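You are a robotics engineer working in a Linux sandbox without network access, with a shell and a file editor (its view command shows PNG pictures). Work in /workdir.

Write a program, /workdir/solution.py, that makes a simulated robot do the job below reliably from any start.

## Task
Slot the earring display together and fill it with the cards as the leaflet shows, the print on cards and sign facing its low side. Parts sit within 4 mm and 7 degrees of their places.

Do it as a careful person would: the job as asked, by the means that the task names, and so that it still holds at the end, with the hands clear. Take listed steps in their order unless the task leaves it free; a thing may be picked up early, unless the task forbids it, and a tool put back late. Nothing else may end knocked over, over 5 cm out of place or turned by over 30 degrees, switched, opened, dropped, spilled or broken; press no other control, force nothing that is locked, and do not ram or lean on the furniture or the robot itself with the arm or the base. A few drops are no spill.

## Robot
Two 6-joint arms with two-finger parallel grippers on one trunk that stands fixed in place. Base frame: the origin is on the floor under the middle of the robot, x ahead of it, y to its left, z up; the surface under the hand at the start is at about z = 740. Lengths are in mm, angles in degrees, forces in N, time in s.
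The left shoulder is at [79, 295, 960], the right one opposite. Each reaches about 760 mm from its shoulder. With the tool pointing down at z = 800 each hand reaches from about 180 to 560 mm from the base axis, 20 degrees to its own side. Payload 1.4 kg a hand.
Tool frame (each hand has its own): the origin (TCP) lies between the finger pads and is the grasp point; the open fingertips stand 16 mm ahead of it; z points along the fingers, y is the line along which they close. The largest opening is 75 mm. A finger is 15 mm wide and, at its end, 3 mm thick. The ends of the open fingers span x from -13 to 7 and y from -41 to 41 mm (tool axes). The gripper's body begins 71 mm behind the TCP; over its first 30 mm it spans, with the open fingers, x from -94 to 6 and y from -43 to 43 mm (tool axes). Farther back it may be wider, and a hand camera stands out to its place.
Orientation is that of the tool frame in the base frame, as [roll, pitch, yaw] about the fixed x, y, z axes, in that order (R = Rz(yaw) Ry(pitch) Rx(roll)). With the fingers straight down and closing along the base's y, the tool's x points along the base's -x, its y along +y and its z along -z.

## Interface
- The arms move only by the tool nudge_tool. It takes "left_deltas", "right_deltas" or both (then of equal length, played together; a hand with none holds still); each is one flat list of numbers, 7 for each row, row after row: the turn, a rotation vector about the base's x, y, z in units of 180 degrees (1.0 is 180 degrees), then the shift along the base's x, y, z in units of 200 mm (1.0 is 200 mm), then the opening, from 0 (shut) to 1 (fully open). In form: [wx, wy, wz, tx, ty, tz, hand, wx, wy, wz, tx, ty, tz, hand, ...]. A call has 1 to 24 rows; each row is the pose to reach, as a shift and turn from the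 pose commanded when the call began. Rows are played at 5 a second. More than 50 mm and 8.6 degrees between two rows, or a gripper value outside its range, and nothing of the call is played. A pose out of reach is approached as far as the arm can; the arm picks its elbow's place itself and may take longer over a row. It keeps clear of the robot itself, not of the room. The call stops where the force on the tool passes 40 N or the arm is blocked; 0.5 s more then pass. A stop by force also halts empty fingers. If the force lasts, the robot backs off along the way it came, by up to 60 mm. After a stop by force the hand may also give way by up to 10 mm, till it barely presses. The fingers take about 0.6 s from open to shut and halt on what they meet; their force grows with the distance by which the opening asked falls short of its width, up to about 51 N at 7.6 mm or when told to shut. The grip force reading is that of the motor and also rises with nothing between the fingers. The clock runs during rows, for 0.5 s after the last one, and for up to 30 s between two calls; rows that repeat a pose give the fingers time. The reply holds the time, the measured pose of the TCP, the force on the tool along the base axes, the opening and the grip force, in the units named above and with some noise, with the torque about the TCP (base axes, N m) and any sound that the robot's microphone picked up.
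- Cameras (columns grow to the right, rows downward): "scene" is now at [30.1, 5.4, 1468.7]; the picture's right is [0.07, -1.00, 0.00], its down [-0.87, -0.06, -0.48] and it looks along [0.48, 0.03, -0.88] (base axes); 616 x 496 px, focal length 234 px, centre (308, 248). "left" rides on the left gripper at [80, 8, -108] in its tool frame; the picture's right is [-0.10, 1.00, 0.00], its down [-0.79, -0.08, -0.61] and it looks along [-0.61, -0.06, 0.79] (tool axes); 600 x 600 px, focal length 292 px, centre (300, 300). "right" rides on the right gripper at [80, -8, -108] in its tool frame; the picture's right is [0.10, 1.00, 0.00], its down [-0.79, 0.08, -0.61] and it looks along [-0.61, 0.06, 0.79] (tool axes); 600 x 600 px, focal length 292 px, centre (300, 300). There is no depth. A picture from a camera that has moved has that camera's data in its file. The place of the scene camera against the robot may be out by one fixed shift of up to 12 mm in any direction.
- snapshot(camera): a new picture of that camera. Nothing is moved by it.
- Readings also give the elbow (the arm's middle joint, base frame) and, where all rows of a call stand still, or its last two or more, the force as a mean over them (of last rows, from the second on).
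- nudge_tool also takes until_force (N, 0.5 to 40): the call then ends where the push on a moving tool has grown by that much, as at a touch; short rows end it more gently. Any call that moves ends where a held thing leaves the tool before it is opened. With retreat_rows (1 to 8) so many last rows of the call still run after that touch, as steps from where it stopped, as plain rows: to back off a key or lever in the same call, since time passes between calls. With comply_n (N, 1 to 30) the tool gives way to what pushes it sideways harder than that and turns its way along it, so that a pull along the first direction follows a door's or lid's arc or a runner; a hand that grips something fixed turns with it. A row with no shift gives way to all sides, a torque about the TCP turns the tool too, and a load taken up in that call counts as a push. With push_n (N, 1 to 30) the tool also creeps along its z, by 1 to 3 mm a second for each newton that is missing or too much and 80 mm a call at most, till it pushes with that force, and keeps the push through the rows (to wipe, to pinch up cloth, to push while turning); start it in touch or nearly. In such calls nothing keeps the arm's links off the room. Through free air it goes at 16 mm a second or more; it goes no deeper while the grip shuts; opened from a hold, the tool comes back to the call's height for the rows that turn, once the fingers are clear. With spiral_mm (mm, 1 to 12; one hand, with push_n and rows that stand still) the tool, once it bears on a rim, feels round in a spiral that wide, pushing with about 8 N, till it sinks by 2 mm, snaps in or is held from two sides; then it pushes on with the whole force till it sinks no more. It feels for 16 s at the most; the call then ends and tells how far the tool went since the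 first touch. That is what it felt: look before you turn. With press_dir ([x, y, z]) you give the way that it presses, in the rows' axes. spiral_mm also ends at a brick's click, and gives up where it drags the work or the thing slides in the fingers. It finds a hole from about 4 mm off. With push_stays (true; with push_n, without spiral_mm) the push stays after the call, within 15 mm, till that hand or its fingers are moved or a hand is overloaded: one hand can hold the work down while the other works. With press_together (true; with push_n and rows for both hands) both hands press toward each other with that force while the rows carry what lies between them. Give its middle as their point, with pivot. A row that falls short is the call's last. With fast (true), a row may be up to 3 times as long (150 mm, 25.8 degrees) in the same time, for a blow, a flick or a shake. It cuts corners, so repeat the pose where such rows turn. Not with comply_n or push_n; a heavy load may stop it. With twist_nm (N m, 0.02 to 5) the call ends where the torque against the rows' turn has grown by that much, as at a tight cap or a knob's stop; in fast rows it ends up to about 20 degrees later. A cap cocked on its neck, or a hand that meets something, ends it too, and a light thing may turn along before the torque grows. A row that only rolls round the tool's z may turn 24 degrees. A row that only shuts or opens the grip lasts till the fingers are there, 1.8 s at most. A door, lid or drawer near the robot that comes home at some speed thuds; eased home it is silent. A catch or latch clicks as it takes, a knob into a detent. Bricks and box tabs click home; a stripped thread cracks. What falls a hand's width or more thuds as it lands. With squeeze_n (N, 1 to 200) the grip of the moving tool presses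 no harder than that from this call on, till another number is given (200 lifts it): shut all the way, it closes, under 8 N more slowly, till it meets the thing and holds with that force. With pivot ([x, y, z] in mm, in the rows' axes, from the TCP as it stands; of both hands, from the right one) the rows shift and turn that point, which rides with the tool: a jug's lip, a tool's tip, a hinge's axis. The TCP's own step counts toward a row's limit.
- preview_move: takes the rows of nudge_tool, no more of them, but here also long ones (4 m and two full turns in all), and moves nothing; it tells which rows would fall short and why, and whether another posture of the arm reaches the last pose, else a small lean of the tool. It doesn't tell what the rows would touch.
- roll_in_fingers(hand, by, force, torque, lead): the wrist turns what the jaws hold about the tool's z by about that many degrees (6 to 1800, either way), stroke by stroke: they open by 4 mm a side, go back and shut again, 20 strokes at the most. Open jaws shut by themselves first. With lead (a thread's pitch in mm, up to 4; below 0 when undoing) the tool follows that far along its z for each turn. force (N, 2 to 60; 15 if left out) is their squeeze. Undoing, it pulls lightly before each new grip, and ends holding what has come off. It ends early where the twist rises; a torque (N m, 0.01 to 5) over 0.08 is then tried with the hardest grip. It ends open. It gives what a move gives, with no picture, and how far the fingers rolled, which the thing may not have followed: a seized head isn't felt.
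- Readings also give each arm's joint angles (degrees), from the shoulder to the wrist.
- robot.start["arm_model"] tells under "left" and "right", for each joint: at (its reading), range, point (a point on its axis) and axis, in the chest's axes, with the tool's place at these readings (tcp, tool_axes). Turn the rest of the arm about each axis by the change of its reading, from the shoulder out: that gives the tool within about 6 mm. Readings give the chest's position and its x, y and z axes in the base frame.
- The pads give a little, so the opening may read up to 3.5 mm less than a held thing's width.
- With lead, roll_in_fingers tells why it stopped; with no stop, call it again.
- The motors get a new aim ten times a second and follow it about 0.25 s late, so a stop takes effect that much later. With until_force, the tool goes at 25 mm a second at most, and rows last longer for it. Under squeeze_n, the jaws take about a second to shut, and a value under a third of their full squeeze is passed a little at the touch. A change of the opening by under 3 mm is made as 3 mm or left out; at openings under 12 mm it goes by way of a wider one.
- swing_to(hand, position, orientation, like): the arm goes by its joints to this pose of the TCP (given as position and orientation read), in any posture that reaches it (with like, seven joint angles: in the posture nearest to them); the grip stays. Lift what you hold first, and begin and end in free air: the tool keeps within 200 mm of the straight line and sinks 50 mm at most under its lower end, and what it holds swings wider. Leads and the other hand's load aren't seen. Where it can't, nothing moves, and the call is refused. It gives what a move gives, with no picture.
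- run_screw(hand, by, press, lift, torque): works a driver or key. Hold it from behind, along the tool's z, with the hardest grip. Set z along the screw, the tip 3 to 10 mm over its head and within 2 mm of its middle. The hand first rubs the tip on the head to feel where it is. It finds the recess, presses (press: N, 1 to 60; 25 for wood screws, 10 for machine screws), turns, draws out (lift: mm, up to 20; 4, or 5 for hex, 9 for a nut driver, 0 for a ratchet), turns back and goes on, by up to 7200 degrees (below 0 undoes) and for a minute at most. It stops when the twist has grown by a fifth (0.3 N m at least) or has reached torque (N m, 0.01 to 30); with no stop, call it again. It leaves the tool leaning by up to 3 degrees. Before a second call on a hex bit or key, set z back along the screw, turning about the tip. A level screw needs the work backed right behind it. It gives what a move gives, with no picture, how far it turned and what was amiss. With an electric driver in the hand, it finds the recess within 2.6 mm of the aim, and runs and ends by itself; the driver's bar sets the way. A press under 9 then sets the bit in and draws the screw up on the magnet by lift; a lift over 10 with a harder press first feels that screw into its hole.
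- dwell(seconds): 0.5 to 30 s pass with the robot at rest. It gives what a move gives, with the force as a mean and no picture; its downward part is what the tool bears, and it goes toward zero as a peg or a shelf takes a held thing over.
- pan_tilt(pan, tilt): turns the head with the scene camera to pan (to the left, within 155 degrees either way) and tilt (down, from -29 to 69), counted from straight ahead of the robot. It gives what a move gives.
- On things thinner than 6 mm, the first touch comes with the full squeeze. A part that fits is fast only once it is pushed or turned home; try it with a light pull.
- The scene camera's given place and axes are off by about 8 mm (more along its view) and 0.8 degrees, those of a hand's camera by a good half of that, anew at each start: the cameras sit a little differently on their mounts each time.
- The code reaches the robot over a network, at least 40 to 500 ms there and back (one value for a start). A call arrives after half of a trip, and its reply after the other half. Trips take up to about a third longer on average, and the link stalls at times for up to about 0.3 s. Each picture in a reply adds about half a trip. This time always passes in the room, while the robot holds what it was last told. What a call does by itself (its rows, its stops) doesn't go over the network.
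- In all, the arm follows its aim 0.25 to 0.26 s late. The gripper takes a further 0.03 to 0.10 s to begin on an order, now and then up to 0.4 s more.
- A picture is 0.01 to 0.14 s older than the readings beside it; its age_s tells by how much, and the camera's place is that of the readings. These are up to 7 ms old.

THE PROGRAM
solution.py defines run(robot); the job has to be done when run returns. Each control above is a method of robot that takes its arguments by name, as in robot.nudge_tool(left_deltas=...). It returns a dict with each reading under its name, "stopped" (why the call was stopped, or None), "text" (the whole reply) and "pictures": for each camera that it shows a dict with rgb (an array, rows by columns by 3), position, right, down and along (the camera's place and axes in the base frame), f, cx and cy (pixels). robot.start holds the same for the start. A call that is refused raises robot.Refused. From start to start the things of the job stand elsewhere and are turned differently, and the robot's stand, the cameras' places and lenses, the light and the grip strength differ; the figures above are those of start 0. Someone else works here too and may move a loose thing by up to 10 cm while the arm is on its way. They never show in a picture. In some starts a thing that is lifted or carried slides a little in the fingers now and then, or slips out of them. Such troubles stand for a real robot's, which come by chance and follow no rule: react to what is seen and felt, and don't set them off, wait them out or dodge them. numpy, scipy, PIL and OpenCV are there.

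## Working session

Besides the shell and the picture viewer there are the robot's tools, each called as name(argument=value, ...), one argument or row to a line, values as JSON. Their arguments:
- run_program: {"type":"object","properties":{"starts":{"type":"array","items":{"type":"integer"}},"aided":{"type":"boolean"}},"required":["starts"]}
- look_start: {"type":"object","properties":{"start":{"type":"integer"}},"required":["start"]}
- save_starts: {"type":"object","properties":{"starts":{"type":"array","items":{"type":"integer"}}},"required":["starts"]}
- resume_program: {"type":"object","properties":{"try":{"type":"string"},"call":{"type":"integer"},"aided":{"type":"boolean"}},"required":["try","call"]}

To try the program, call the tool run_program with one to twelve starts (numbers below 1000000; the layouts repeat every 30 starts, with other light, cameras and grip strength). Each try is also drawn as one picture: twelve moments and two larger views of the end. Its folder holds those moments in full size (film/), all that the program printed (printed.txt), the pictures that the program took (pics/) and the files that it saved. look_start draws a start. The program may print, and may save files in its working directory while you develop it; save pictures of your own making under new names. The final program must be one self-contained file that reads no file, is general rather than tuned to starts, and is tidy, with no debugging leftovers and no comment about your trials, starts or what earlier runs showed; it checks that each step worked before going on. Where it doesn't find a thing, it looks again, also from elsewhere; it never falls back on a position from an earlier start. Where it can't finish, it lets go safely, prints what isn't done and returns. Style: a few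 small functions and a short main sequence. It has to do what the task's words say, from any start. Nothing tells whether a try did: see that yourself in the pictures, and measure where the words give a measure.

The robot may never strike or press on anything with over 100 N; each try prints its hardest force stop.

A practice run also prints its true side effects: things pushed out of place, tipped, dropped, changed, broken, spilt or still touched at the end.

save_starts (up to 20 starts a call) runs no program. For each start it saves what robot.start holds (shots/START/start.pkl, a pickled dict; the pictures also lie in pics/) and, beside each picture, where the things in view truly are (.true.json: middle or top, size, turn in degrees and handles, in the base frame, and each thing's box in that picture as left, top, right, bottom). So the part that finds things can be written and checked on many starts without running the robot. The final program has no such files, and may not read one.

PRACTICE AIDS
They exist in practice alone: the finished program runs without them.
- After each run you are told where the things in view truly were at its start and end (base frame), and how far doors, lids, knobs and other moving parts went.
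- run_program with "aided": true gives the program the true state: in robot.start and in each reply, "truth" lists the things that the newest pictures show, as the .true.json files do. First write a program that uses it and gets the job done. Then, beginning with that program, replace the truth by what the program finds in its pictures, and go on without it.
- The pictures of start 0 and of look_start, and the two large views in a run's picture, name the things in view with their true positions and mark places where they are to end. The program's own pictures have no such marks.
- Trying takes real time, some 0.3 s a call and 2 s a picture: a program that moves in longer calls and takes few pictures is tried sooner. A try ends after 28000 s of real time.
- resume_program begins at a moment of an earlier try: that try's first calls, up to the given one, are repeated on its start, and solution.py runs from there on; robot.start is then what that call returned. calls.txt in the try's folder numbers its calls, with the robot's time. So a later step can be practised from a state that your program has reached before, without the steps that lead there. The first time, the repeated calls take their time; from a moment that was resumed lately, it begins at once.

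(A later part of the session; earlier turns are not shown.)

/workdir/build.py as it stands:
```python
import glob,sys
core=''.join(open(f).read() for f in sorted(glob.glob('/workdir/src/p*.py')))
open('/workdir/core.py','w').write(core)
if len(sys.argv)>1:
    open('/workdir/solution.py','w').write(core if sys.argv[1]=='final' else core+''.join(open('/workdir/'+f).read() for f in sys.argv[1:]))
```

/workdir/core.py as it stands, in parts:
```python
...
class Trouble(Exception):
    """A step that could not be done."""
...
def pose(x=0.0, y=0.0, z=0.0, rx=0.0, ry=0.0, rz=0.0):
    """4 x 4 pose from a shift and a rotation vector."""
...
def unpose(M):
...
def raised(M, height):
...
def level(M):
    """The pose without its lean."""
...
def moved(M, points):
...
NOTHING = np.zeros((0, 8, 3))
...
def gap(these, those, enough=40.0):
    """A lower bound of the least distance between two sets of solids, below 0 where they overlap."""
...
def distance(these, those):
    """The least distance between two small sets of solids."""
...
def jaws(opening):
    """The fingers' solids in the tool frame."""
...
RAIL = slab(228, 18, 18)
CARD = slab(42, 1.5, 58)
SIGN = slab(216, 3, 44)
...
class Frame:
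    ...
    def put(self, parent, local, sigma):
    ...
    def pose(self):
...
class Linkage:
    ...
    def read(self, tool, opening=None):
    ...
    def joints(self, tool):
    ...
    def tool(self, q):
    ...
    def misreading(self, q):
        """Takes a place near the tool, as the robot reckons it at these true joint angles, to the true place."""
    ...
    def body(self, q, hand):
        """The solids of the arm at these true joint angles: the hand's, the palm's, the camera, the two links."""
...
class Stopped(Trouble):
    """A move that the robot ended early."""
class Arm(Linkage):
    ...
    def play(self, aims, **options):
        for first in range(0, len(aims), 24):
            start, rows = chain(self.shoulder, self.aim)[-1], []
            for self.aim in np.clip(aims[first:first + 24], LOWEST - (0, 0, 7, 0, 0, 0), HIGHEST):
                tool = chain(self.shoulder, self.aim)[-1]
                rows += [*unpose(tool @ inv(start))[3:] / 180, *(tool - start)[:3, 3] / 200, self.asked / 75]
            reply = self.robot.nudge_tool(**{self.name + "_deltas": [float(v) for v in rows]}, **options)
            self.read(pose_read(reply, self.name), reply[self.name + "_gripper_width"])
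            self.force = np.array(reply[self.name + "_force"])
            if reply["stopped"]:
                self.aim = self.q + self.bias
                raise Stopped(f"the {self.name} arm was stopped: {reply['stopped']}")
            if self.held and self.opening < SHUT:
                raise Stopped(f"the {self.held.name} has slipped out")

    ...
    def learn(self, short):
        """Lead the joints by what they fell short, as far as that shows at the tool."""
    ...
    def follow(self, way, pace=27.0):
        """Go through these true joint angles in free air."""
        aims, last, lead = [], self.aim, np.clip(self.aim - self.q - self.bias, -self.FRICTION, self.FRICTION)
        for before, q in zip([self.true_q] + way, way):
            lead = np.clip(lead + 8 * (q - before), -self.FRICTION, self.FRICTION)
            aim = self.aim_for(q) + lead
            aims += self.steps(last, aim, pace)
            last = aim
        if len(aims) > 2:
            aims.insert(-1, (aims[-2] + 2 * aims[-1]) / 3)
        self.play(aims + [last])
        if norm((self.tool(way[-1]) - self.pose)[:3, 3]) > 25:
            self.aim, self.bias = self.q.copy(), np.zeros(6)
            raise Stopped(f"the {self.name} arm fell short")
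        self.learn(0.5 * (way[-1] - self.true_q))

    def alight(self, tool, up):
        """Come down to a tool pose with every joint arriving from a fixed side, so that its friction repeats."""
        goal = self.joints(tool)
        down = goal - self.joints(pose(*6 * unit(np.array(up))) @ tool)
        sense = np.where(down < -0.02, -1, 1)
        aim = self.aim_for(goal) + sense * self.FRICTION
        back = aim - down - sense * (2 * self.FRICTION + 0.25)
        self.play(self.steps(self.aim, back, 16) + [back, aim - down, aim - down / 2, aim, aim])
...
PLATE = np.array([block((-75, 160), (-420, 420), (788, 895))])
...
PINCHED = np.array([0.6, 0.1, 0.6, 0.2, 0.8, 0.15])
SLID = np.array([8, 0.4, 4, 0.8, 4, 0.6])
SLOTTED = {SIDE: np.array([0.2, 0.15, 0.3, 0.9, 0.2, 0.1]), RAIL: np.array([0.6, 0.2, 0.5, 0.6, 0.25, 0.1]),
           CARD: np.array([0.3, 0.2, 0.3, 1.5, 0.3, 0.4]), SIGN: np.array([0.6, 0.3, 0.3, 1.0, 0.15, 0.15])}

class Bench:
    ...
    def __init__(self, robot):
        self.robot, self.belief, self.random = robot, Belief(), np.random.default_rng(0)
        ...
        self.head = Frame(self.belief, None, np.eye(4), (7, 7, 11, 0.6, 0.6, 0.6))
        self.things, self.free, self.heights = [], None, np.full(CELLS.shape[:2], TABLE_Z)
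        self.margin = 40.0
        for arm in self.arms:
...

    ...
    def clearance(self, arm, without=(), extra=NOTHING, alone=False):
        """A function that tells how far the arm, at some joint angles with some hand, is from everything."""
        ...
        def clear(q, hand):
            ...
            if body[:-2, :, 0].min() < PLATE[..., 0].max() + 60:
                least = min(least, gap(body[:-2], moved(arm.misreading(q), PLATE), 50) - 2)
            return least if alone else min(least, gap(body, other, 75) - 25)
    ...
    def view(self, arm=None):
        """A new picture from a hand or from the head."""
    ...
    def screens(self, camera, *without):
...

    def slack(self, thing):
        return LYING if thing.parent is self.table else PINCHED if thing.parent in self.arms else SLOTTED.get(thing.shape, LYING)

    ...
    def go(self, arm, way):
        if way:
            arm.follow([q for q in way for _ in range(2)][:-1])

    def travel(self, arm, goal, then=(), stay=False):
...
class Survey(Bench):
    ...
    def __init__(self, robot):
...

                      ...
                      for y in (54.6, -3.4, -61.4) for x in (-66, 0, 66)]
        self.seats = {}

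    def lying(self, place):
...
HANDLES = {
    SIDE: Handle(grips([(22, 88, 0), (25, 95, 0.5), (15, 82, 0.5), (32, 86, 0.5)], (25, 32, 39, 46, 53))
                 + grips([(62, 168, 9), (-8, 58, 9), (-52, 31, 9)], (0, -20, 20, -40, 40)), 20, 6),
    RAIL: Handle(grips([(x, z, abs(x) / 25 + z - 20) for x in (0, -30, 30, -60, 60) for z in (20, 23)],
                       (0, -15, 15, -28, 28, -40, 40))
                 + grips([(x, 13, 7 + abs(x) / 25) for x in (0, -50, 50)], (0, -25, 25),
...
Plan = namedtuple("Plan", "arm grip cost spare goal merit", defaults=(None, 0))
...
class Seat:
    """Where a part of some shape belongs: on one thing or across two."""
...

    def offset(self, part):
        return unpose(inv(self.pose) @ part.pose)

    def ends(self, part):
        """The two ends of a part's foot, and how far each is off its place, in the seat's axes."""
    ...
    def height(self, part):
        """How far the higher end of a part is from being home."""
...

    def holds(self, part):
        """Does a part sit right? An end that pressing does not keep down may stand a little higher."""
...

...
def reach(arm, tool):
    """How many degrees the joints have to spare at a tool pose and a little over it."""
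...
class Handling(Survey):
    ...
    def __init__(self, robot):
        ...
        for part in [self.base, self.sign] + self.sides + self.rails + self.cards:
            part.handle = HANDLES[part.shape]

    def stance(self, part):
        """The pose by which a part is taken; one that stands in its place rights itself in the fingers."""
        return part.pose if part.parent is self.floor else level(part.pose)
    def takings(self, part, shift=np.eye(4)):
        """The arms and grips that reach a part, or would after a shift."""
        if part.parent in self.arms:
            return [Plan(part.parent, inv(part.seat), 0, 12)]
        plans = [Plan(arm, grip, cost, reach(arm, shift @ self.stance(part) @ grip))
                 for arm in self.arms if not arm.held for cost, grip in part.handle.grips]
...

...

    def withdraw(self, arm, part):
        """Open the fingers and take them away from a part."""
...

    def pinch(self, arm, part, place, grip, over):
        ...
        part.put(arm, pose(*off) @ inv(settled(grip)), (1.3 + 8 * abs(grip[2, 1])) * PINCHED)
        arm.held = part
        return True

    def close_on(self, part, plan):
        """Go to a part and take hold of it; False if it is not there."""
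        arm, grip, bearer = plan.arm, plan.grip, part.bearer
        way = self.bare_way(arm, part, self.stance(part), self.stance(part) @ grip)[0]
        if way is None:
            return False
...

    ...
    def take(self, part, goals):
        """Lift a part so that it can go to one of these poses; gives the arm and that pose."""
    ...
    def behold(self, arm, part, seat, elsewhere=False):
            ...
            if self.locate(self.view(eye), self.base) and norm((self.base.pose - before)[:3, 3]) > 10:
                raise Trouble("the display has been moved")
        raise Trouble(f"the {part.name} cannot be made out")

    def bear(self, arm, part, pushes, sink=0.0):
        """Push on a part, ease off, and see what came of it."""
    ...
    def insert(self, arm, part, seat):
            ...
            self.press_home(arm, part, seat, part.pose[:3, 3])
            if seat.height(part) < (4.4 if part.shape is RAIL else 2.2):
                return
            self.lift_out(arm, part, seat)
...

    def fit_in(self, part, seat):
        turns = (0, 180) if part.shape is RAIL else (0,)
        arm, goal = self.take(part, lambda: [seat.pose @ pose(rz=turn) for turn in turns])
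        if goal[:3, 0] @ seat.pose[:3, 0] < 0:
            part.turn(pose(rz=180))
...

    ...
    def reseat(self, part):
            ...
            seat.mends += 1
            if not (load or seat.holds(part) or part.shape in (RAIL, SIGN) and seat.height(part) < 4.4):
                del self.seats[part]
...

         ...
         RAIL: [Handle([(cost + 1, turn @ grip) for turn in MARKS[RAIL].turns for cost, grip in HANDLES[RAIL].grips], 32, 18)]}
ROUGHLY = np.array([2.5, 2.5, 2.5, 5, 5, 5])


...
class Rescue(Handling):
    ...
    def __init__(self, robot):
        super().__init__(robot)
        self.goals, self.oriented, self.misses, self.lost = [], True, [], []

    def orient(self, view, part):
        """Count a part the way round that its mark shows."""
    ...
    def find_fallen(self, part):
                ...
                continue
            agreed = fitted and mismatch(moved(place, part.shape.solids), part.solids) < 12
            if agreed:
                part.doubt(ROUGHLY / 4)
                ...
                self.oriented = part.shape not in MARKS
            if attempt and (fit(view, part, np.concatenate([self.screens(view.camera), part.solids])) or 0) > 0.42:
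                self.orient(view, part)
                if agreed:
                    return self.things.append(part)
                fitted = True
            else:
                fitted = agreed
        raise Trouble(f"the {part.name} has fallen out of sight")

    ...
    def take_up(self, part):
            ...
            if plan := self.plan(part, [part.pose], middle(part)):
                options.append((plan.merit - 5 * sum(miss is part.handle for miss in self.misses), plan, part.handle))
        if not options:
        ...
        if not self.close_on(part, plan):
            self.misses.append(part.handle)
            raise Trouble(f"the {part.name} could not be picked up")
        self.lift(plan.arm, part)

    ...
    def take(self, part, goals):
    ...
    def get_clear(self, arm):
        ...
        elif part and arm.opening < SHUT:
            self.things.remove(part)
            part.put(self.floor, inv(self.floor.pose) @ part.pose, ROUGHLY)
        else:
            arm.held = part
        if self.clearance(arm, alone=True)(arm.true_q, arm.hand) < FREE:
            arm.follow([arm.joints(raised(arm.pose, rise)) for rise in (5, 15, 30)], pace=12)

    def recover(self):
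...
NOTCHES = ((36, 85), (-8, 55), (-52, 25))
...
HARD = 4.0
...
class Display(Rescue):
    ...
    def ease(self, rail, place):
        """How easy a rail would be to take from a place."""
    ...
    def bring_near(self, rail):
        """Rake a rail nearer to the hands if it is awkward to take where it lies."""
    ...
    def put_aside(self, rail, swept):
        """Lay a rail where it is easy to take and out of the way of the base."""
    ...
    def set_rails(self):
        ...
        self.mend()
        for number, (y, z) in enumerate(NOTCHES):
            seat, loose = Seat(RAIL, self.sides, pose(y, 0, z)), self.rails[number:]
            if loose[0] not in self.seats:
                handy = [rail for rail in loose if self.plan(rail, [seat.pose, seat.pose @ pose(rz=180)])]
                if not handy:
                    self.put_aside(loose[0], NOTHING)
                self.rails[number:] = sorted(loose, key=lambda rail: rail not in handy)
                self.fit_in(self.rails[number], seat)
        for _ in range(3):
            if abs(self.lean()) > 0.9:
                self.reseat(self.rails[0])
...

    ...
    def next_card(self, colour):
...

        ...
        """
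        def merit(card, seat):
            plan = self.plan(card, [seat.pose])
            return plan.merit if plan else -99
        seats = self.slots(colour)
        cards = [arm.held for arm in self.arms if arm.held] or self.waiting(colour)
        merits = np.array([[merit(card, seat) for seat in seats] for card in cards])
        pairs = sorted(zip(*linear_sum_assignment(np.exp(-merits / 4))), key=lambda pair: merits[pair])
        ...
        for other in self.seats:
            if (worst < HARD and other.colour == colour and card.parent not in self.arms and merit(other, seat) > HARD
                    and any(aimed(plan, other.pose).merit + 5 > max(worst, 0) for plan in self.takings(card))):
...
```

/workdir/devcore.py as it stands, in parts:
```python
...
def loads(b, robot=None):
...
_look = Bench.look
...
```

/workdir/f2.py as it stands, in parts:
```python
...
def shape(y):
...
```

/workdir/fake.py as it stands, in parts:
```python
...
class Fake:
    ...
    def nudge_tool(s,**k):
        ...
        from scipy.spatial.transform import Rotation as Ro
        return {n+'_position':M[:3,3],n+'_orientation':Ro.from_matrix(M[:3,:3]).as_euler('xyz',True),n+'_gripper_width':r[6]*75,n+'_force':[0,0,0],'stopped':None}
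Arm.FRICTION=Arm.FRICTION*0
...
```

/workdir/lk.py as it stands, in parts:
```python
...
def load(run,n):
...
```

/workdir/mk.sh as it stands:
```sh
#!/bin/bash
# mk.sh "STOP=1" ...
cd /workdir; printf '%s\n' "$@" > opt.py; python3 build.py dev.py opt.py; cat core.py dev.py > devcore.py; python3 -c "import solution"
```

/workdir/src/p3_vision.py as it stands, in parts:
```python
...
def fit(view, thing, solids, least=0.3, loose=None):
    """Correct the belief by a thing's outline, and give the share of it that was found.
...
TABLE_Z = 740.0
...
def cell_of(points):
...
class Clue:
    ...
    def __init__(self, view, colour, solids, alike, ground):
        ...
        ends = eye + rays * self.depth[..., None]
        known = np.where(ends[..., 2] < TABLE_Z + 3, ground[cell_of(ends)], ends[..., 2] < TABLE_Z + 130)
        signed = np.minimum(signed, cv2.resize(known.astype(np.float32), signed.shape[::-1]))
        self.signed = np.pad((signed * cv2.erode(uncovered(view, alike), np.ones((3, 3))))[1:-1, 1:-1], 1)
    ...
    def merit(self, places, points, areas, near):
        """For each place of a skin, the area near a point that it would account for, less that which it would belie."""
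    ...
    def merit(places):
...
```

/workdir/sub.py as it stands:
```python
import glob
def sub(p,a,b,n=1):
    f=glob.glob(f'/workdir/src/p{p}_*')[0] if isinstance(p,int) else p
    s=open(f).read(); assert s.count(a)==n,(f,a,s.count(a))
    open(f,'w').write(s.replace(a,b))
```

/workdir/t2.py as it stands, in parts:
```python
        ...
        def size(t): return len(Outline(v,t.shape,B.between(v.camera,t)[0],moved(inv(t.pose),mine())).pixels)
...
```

View /workdir/v/a.png

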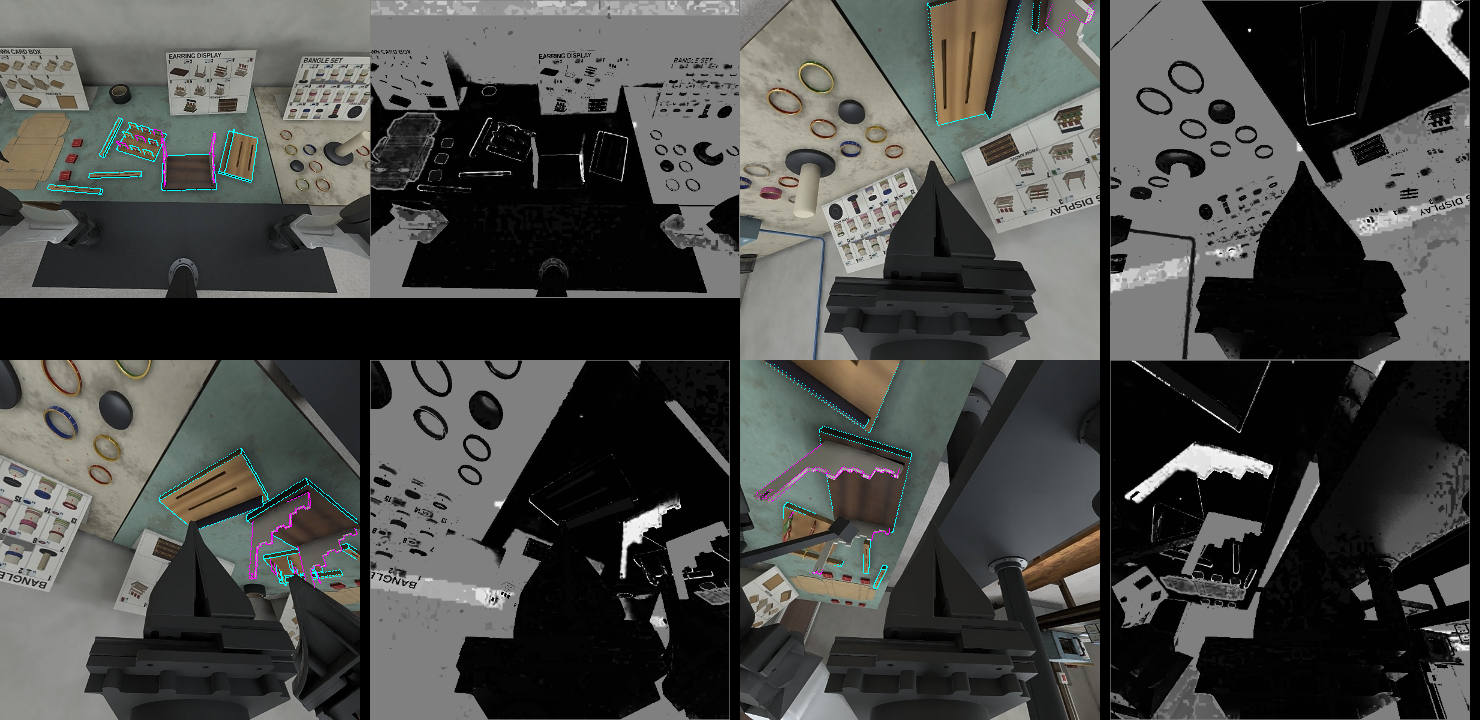

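```bash
cd /workdir && python3 - <<'E'
from sub import sub
sub(3,'''ground[cell_of(ends)], ends[..., 2] < TABLE_Z + 130)
''','''ground[cell_of(ends)], ends[..., 2] < TABLE_Z + 130) & (self.depth < 1400)
''')
sub(8,'''part.solids) < 12
''','''part.solids) < 8 + part.shape.size.max() / 15
''')
sub(8,'''            if attempt and (fit(view, part, np.concatenate([self.screens(view.camera), part.solids])) or 0) > 0.42:
                self.orient(view, part)
                if agreed:
                    return self.things.append(part)
                fitted = True
            else:
                fitted = agreed
''','''            fitted = attempt > 0 and (fit(view, part, np.concatenate([self.screens(view.camera), part.solids])) or 0) > 0.42
            if fitted:
                self.orient(view, part)
                if agreed:
                    return self.things.append(part)
''')
E
./mk.sh STOP=99; ls runs/034_start53 | grep "look02[2-6]" | tr '\n' ' '; cat > x.py <<'E'
from lk import *
devcore.LOGF=sys.stdout
for n,rel in ((234,0),(254,1)):
    d,v,who=load('034_start53',n);devcore._look(d,v);d.free,d.heights=(lambda c:(c.free,c.heights))(loads(open('runs/034_start53/ck03.z','rb').read())[0])
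    arm=d.right;rail=min(d.rails,key=lambda r:r.pose[0,3]);print(unpose(rail.pose))
    lean=(12,20)[rel]
    for c,g in HANDLES[RAIL].grips:
        if abs(g[0,3]+50)<1 and abs(np.degrees(np.arcsin(g[2,1]))-lean)<1 and g[1,1]>0 and abs(g[0,2])<.01:
            q=arm.joints(level(rail.pose)@g);body=arm.body(q,jaws(32));M=inv(arm.misreading(q))
            print(q,d.clearance(arm,[rail],alone=True)(q,jaws(32)),d.ease(rail,level(rail.pose)))
            for k,b in enumerate(moved(M,body)): print(k,round(gap(b[None],PLATE,60),1),round(distance(b[None],PLATE),1),b[b[:,0].argmin()],b[b[:,2].argmin()])
E
python3 x.py; sed -n 40,62p runs/034_start53/log.txt | grep -v " look " | cut -c1-160
```

```text
look0221.z look0222.z look0226.z look0227.z look0232.z look0234.z look0247.z look0252.z look0254.z look0262.z look0263.z look0267.z look0268.z [199.16 163.42 739.7    0.02   0.09  88.88]
[ 69.65  62.42  61.71  60.37  12.46 -19.71] -0.8769213466415238 3.9870680851987803
0 8.5 29.6 [168.52 116.04 756.22] [171.24 115.98 755.56]
1 1.7 24.3 [161.69 112.68 830.85] [177.59 114.71 781.77]
2 42.3 62.2 [202.33 115.35 748.  ] [205.05 115.3  747.34]
3 48.7 62.2 [208.68 114.09 774.21] [215.96 113.94 772.44]
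4 14.3 33.6 [174.32 112.43 827.77] [232.61 111.25 813.6 ]
5 1.1 24.2 [161.12 112.27 841.26] [250.5  110.47 819.53]
6 19.6 36.6 [179.61 126.75 865.3 ] [245.67 125.42 849.23]
7 29.3 48.5 [189.31  14.38 863.7 ] [232.05  13.52 853.31]
8 16.4 32.5 [176.43 133.1  897.36] [283.36 177.79 892.29]
9 19.8 49.2 [  99.43  -84.9  1083.38] [266.26 137.33 914.84]
[191.13 163.61 739.77   0.03   0.08  86.55]
[ 67.83  65.01  58.08  64.15  20.02 -19.98] -2.7940596421653083 2.298920785969049
0 -0.8 25.1 [159.21 116.45 760.77] [161.8  116.31 759.73]
1 2.8 26.0 [162.82 112.82 835.6 ] [171.73 114.66 784.78]
2 31.5 56.6 [191.48 114.7  747.87] [194.08 114.56 746.83]
3 41.4 56.6 [201.4  113.05 772.93] [208.36 112.68 770.15]
4 14.9 34.6 [174.88 112.17 830.79] [230.52 109.17 808.55]
5 3.7 26.9 [163.71 112.36 846.  ] [249.04 107.75 811.9 ]
6 25.9 41.6 [185.87 126.06 867.22] [248.94 122.65 842.02]
7 31.5 48.9 [191.46  13.45 864.05] [232.27  11.24 847.75]
8 31.1 43.8 [191.06 130.39 893.57] [299.11 171.61 884.48]
9 13.5 61.5 [ 109.05  -81.4  1072.73] [283.54 138.17 908.52]
 51 t177 rake -> [224.9 -147.9 -104.7] wanted [229.1 -149.0 -100.5]
 51 t177 raking ease13.0 [224.9 -147.9 -104.7] None
 51 t177 choose_path [424.0 -71.7 -92.8] n16 rails1 cpu43
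 51 t177 raking ease13.0 [224.9 -147.9 -104.7] None
 51 t177 plan rail right [0.0 0.0 20.0] tilt-0 flip1 lean0
 53 t213 go right n1 q[49, 6, 131, 44, 1, -27]
 57 t219 hover right n1 [0.5 -0.1 -0.3 0.1 -0.3 0.2]
 59 t222 close_on rail True w17.3 off[0.1 -0.0 0.5 -0.0 -0.0 0.0]
 63 t237 go right n3 q[-22, 0, 152, 28, 0, 69]
 66 t242 hover right n1 [-1.0 -1.1 0.6 -0.1 0.4 0.2]
 71 t248 hauling left [112.0 -40.0 29.0] 16/16
 72 t254 go right n1 q[-55, -8, 98, 72, 0, 0]
 73 t256 go left n1 q[55, -8, 98, 72, -1, 0]
 76 t268 go left n2 q[-51, 31, 118, 2, -20, 31]
 79 t273 hover left n2 [0.3 -0.8 -1.1 -0.4 -0.1 -0.1]
 81 t276 close_on base True w12.3 off[0.0 -0.1 -0.2 0.0 -0.0 -0.0]
```

```bash
cd /workdir && grep -n "raking\|rake " runs/034_start*/log.txt | cut -c1-150; grep -h "plan rail" runs/027_start*/log.txt runs/034_start*/log.txt | grep -v "lean-\?0" | cut -c1-100
```

```text
runs/034_start13/log.txt:36: 41 t116 raking ease13.0 [396.6 429.4 5.1] None
runs/034_start13/log.txt:37: 41 t116 raking ease12.5 [231.1 275.4 93.6] None
runs/034_start13/log.txt:38: 41 t116 raking ease-9.0 [166.1 -2.7 91.0] left [-25.0 -5.6 25.3] tilt0 flip0 lean-55 n6 merit14.8 cost7.1 cpu31
runs/034_start13/log.txt:45: 54 t184 rake -> [186.0 -53.1 -96.9] wanted [221.7 -1.7 -89.0] cpu4
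runs/034_start13/log.txt:46: 54 t184 raking ease1.6 [186.0 -53.1 -96.9] right [0.0 -8.5 26.0] tilt-0 flip1 lean33 n4 merit7.7 cost4.1 cpu22
runs/034_start13/log.txt:50: 63 t230 rake -> [211.8 -56.0 -99.1] wanted [219.1 -57.1 -96.9]
runs/034_start13/log.txt:51: 63 t230 raking ease6.1 [211.8 -56.0 -99.1] right [0.0 -12.1 21.2] tilt-0 flip1 lean20 n2 merit6.1 cost2.6 cpu16
runs/034_start13/log.txt:55: 70 t261 rake -> [220.0 -56.9 -99.4] wanted [222.8 -57.8 -99.1]
runs/034_start22/log.txt:36: 43 t131 raking ease13.0 [256.7 57.8 96.0] None
runs/034_start22/log.txt:37: 43 t131 raking ease13.0 [262.8 305.8 66.5] None
runs/034_start22/log.txt:38: 43 t131 raking ease-0.6 [176.8 -126.3 101.1] right [0.0 -10.3 22.3] tilt0 flip0 lean-46 n5 merit11.4 cost4.5 cpu26
runs/034_start22/log.txt:42: 51 t183 rake -> [214.6 -118.7 -80.2] wanted [220.4 -117.7 -78.9]
runs/034_start22/log.txt:43: 51 t183 raking ease13.0 [214.6 -118.7 -80.2] None
runs/034_start41/log.txt:29: 30 t93 raking ease13.0 [274.5 133.0 93.4] None
runs/034_start41/log.txt:30: 30 t93 raking ease13.0 [219.2 -33.0 86.5] None
runs/034_start41/log.txt:31: 30 t93 raking ease11.2 [222.3 224.8 86.3] None
runs/034_start41/log.txt:33: 30 t93 raking ease13.0 [274.5 133.0 93.4] None
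runs/034_start41/log.txt:44: 51 t168 raking ease13.0 [219.2 -32.7 86.5] None
runs/034_start41/log.txt:55: 71 t215 raking ease10.6 [221.7 225.8 86.3] None
runs/034_start53/log.txt:36: 43 t126 raking ease13.0 [246.9 222.6 91.3] None
runs/034_start53/log.txt:37: 43 t126 raking ease4.0 [199.1 162.9 88.6] None cpu17
runs/034_start53/log.txt:38: 43 t126 raking ease2.9 [185.4 -140.9 79.5] right [0.0 -11.3 21.9] tilt-0 flip1 lean33 n5 merit8.8 cost3.6 cpu20
runs/034_start53/log.txt:42: 51 t177 rake -> [224.9 -147.9 -104.7] wanted [229.1 -149.0 -100.5]
runs/034_start53/log.txt:43: 51 t177 raking ease13.0 [224.9 -147.9 -104.7] None
runs/034_start53/log.txt:45: 51 t177 raking ease13.0 [224.9 -147.9 -104.7] None
runs/034_start54/log.txt:29: 31 t96 raking ease13.0 [349.2 151.7 87.8] None
runs/034_start54/log.txt:30: 31 t96 raking ease13.0 [293.1 311.8 89.6] None
runs/034_start54/log.txt:31: 31 t96 raking ease1.1 [589.3 19.9 91.0] None
runs/034_start54/log.txt:33: 31 t96 raking ease13.0 [349.2 151.7 87.8] None
runs/034_start8/log.txt:29: 31 t91 raking ease13.0 [222.3 -161.7 87.7] None
runs/034_start8/log.txt:30: 31 t91 raking ease13.0 [325.2 -108.3 110.1] None
runs/034_start8/log.txt:31: 31 t91 raking ease13.0 [242.9 148.3 76.3] None
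runs/034_start8/log.txt:33: 31 t91 raking ease13.0 [325.2 -108.3 110.1] None
 266 t616 plan rail left [-50.0 2.7 22.2] tilt0 flip0 lean-12
 237 t609 plan rail left [-50.0 5.9 23.6] tilt0 flip0 lean-27
 212 t511 plan rail right [-50.0 -4.4 23.0] tilt0 flip0 lean20
 227 t554 plan rail right [-50.0 -2.7 22.2] tilt0 flip0 lean12
 247 t603 plan rail right [-50.0 -4.4 23.0] tilt0 flip0 lean20
 1043 t2070 plan rail None
 1043 t2070 plan rail None
 426 t857 plan rail left [50.0 4.4 23.0] tilt-0 flip1 lean20
```

```bash
cd /workdir && python3 - <<'E'
from sub import sub
sub(4,'''            if reply["stopped"]:
                self.aim = self.q + self.bias
                raise Stopped(f"the {self.name} arm was stopped: {reply['stopped']}")
''','''            if reply["stopped"] or "out of reach" in reply["text"]:
                self.aim, self.bias = self.q.copy(), np.zeros(6)
                raise Stopped(f"the {self.name} arm was stopped: {reply['stopped'] or 'out of reach'}")
''')
sub(4,'''        if norm((self.tool(way[-1]) - self.pose)[:3, 3]) > 25:
            self.aim, self.bias = self.q.copy(), np.zeros(6)
            raise Stopped(f"the {self.name} arm fell short")
        self.learn(0.5 * (way[-1] - self.true_q))
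''','''        self.learn(0.5 * (way[-1] - self.true_q))
        if norm((self.tool(way[-1]) - self.pose)[:3, 3]) > 25:
            raise Stopped(f"the {self.name} arm fell short")

    def recount(self):
        """Put a large lead down to a slip in the count of the commanded pose."""
        excess = self.bias - np.clip(self.bias, -0.6, 0.6)
        self.aim, self.bias = self.aim - excess, self.bias - excess
''')
sub(5,'''            arm.follow([q for q in way for _ in range(2)][:-1])
''','''            arm.recount()
            arm.follow([q for q in way for _ in range(2)][:-1])
''')
sub(5,"PLATE), 50) - 2)","PLATE), 50) - 5)")
sub(5,'''    def slack(self, thing):''','''    def drop(self, part):
        """Count a part as fallen."""
        self.things.remove(part)
        self.seats.pop(part, None)
        part.put(self.floor, inv(self.floor.pose) @ part.pose, ROUGHLY)

    def slack(self, thing):''')
sub(5,'''SLID = np.array([8, 0.4, 4, 0.8, 4, 0.6])
''','''SLID = np.array([8, 0.4, 4, 0.8, 4, 0.6])
ROUGHLY = np.array([2.5, 2.5, 2.5, 5, 5, 5])
''')
sub(5,"self.things, self.free, self.heights = [], None,","self.things, self.seats, self.free, self.heights = [], {}, None,")
sub(6,'''        self.seats = {}
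''','')
sub(8,'''ROUGHLY = np.array([2.5, 2.5, 2.5, 5, 5, 5])
''','')
sub(8,'''            self.things.remove(part)
            part.put(self.floor, inv(self.floor.pose) @ part.pose, ROUGHLY)
''','''            self.drop(part)
''')
sub(8,'''            arm.follow([arm.joints(raised(arm.pose, rise)) for rise in (5, 15, 30)], pace=12)
''','''            with contextlib.suppress(Stopped):
                arm.follow([arm.joints(raised(arm.pose, rise)) for rise in (5, 15, 30)], pace=12)
''')
sub(8,"self.goals, self.oriented, self.misses, self.lost = [], True, [], []","self.goals, self.oriented, self.lost = [], True, []")
sub(8,"5 * sum(miss is part.handle for miss in self.misses)","3 * sum(handle is part.handle for handle, _ in self.misses)")
sub(8,'''            self.misses.append(part.handle)
''','')
sub(7,'''            part.handle = HANDLES[part.shape]

''','''            part.handle = HANDLES[part.shape]
        self.misses = []

''')
sub(7,'''        """The arms and grips that reach a part, or would after a shift."""''','''        """The arms and grips that reach a part, or would after a shift; those that have just missed count as unhandy."""''')
sub(7,"Plan(arm, grip, cost, reach(arm, shift @ self.stance(part) @ grip))","Plan(arm, grip, cost + 3 * sum(grip is miss for _, miss in self.misses), reach(arm, shift @ self.stance(part) @ grip))")
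sub(7,'''        arm, grip, bearer = plan.arm, plan.grip, part.bearer
''','''        arm, grip, bearer = plan.arm, plan.grip, part.bearer
        self.misses.append((part.handle, grip))
''')
sub(7,'''        arm.held = part
        return True
''','''        arm.held, self.misses = part, []
        return True
''')
sub(7,'''                raise Trouble("the display has been moved")
''','''                raise Trouble("the display has been moved")
        if part.shape in (CARD, SIGN) and part is not arm.held:
            self.drop(part)
''')
sub(7,'''    def holds(self, part):''','''    def entered(self, part):
        """Is a part in its slot, if perhaps not quite home?"""
        return abs(self.height(part)) < (4.4 if self.shape in (RAIL, SIGN) else 2.2) and abs(self.offset(part)[1]) < 4

    def holds(self, part):''')
sub(7,'''            if seat.height(part) < (4.4 if part.shape is RAIL else 2.2):
''','''            if seat.entered(part):
''')
sub(7,"part.shape in (RAIL, SIGN) and seat.height(part) < 4.4):","part.shape in (RAIL, SIGN) and seat.entered(part)):")
sub(9,'''        for number, (y, z) in enumerate(NOTCHES):
            seat, loose = Seat(RAIL, self.sides, pose(y, 0, z)), self.rails[number:]
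            if loose[0] not in self.seats:
                handy = [rail for rail in loose if self.plan(rail, [seat.pose, seat.pose @ pose(rz=180)])]
                if not handy:
                    self.put_aside(loose[0], NOTHING)
                self.rails[number:] = sorted(loose, key=lambda rail: rail not in handy)
                self.fit_in(self.rails[number], seat)
''','''        for number, (y, z) in enumerate(NOTCHES):
            if self.rails[number] not in self.seats:
                seat = Seat(RAIL, self.sides, pose(y, 0, z))
                self.rails[number:] = sorted(self.rails[number:], key=lambda rail: (rail.parent not in self.arms, -self.merit(rail, seat)))
                rail = self.rails[number]
                self.bring_near(rail)
                if rail.parent is self.table and self.merit(rail, seat) == -99:
                    self.put_aside(rail, NOTHING)
                self.fit_in(rail, seat)
''')
sub(9,'''        def merit(card, seat):
            plan = self.plan(card, [seat.pose])
            return plan.merit if plan else -99
        seats''','''        seats''')
sub(9,"[[merit(card, seat) for seat in seats]","[[self.merit(card, seat) for seat in seats]")
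sub(9,"and merit(other, seat) > HARD","and self.merit(other, seat) > HARD")
sub(7,'''    def withdraw(self, arm, part):''','''    def merit(self, part, seat):
        plan = self.plan(part, seat.goals())
        return plan.merit if plan else -99

    def withdraw(self, arm, part):''')
sub(7,'''    def offset(self, part):''','''    def goals(self):
        return [self.pose @ pose(rz=turn) for turn in ((0, 180) if self.shape is RAIL else (0,))]

    def offset(self, part):''')
sub(7,'''        turns = (0, 180) if part.shape is RAIL else (0,)
        arm, goal = self.take(part, lambda: [seat.pose @ pose(rz=turn) for turn in turns])
''','''        arm, goal = self.take(part, seat.goals)
''')
sub('fake.py',"'stopped':None}","'stopped':None,'text':''}")
E
./mk.sh STOP=99; time OMP_NUM_THREADS=1 timeout 570 python3 fake.py 13 22 23 24 1 6; grep -h "rak" v/fake13.txt v/fake22.txt v/fake23.txt | cut -c1-160
```

```text
13 site[377.0 -31.6 -95.1] t1040 cpu100 hauls1 aside1 cards9 drawn[0.0 0.0] minJ3 [60, 63, 65, 67] []
22 site[373.5 -77.8 -92.6] t1062 cpu93 hauls1 aside1 cards9 drawn[0.0 0.0] minJ3 [57, 62, 64, 67] []
23 site[372.4 -102.7 -105.5] t1093 cpu121 hauls1 aside1 cards9 drawn[0.0 0.0] minJ3 [53, 63, 64, 68] []
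24 site[356.3 27.7 -87.3] t1011 cpu73 hauls1 aside1 cards10 drawn[-28.6 16.5] minJ3 [67, 68, 71, 71] []
1 site[395.0 -75.7 -100.2] t981 cpu70 hauls1 aside1 cards9 drawn[0.0 0.0] minJ3 [57, 57, 57, 63] []
6 site[387.6 -112.8 -96.1] t1107 cpu67 hauls1 aside3 cards11 drawn[-21.3 5.7] minJ3 [52, 63, 64, 64] []
 3 t14 raking ease13.0 [396.0 425.0 -174.0] None
 3 t14 raking ease-9.0 [171.0 -57.0 -89.0] right [0.0 -5.6 25.3] tilt0 flip0 lean-55 n6 merit16.2 cost5.4 cpu21
 11 t36 rake -> [226.5 -56.0 -89.0] wanted [226.5 -56.0 -89.0]
 11 t36 raking ease13.0 [226.5 -56.0 -89.0] None
 11 t36 raking ease13.0 [232.0 271.0 94.0] None
 11 t36 raking ease13.0 [226.5 -56.0 -89.0] None
 98 t221 raking ease13.0 [232.5 -185.0 -95.5] None
 119 t278 raking ease13.0 [396.0 425.0 -174.0] None
 142 t344 raking ease13.0 [232.0 271.0 94.0] None
 4 t16 raking ease13.0 [267.0 301.0 67.0] None
 4 t16 raking ease0.6 [183.0 -130.0 101.0] right [0.0 -11.3 21.9] tilt-23 flip0 lean-33 n5 merit10.1 cost4.6 cpu20
 12 t39 rake -> [226.6 -121.5 -79.0] wanted [226.6 -121.5 -79.0]
 12 t39 raking ease13.0 [226.6 -121.5 -79.0] None
 12 t39 raking ease13.0 [262.0 53.0 -84.0] None
 12 t39 raking ease13.0 [262.0 53.0 -84.0] None
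 94 t235 raking ease13.0 [277.5 168.6 57.7] None
 115 t290 raking ease13.0 [226.6 -121.5 -79.0] None
 136 t345 raking ease13.0 [267.0 301.0 67.0] None
 4 t15 raking ease3.9 [198.0 161.0 -91.0] None cpu13
 4 t15 raking ease2.6 [185.0 -142.0 80.0] right [0.0 -11.3 21.9] tilt-0 flip1 lean33 n5 merit9.0 cost3.6 cpu17
 12 t36 rake -> [228.8 -149.7 -100.0] wanted [228.8 -149.7 -100.0]
 12 t36 raking ease13.0 [228.8 -149.7 -100.0] None
 12 t36 raking ease13.0 [246.0 221.0 91.0] None
 12 t36 raking ease13.0 [228.8 -149.7 -100.0] None
 100 t226 raking ease13.0 [238.8 -372.2 104.4] None
 122 t288 raking ease13.0 [246.0 221.0 91.0] None
 145 t356 raking ease3.9 [198.0 161.0 -91.0] left [0.0 -12.1 21.2] tilt0 flip0 lean-20 n4 merit9.1 cost2.6 cpu16
 153 t375 rake -> [231.3 160.4 -91.0] wanted [231.3 160.4 -91.0]
 153 t375 raking ease13.0 [231.3 160.4 -91.0] None
real	5m0.953s
user	8m47.430s
sys	0m0.472s
```

```bash
cd /workdir && cp -r src src_034; ./mk.sh STOP=99 'SLIP={CARD:.12,SIDE:.25,RAIL:.2,SIGN:.4}'; df -h . | tail -1
```

```text
/dev/vda        252G   11G   71G  13% /
```

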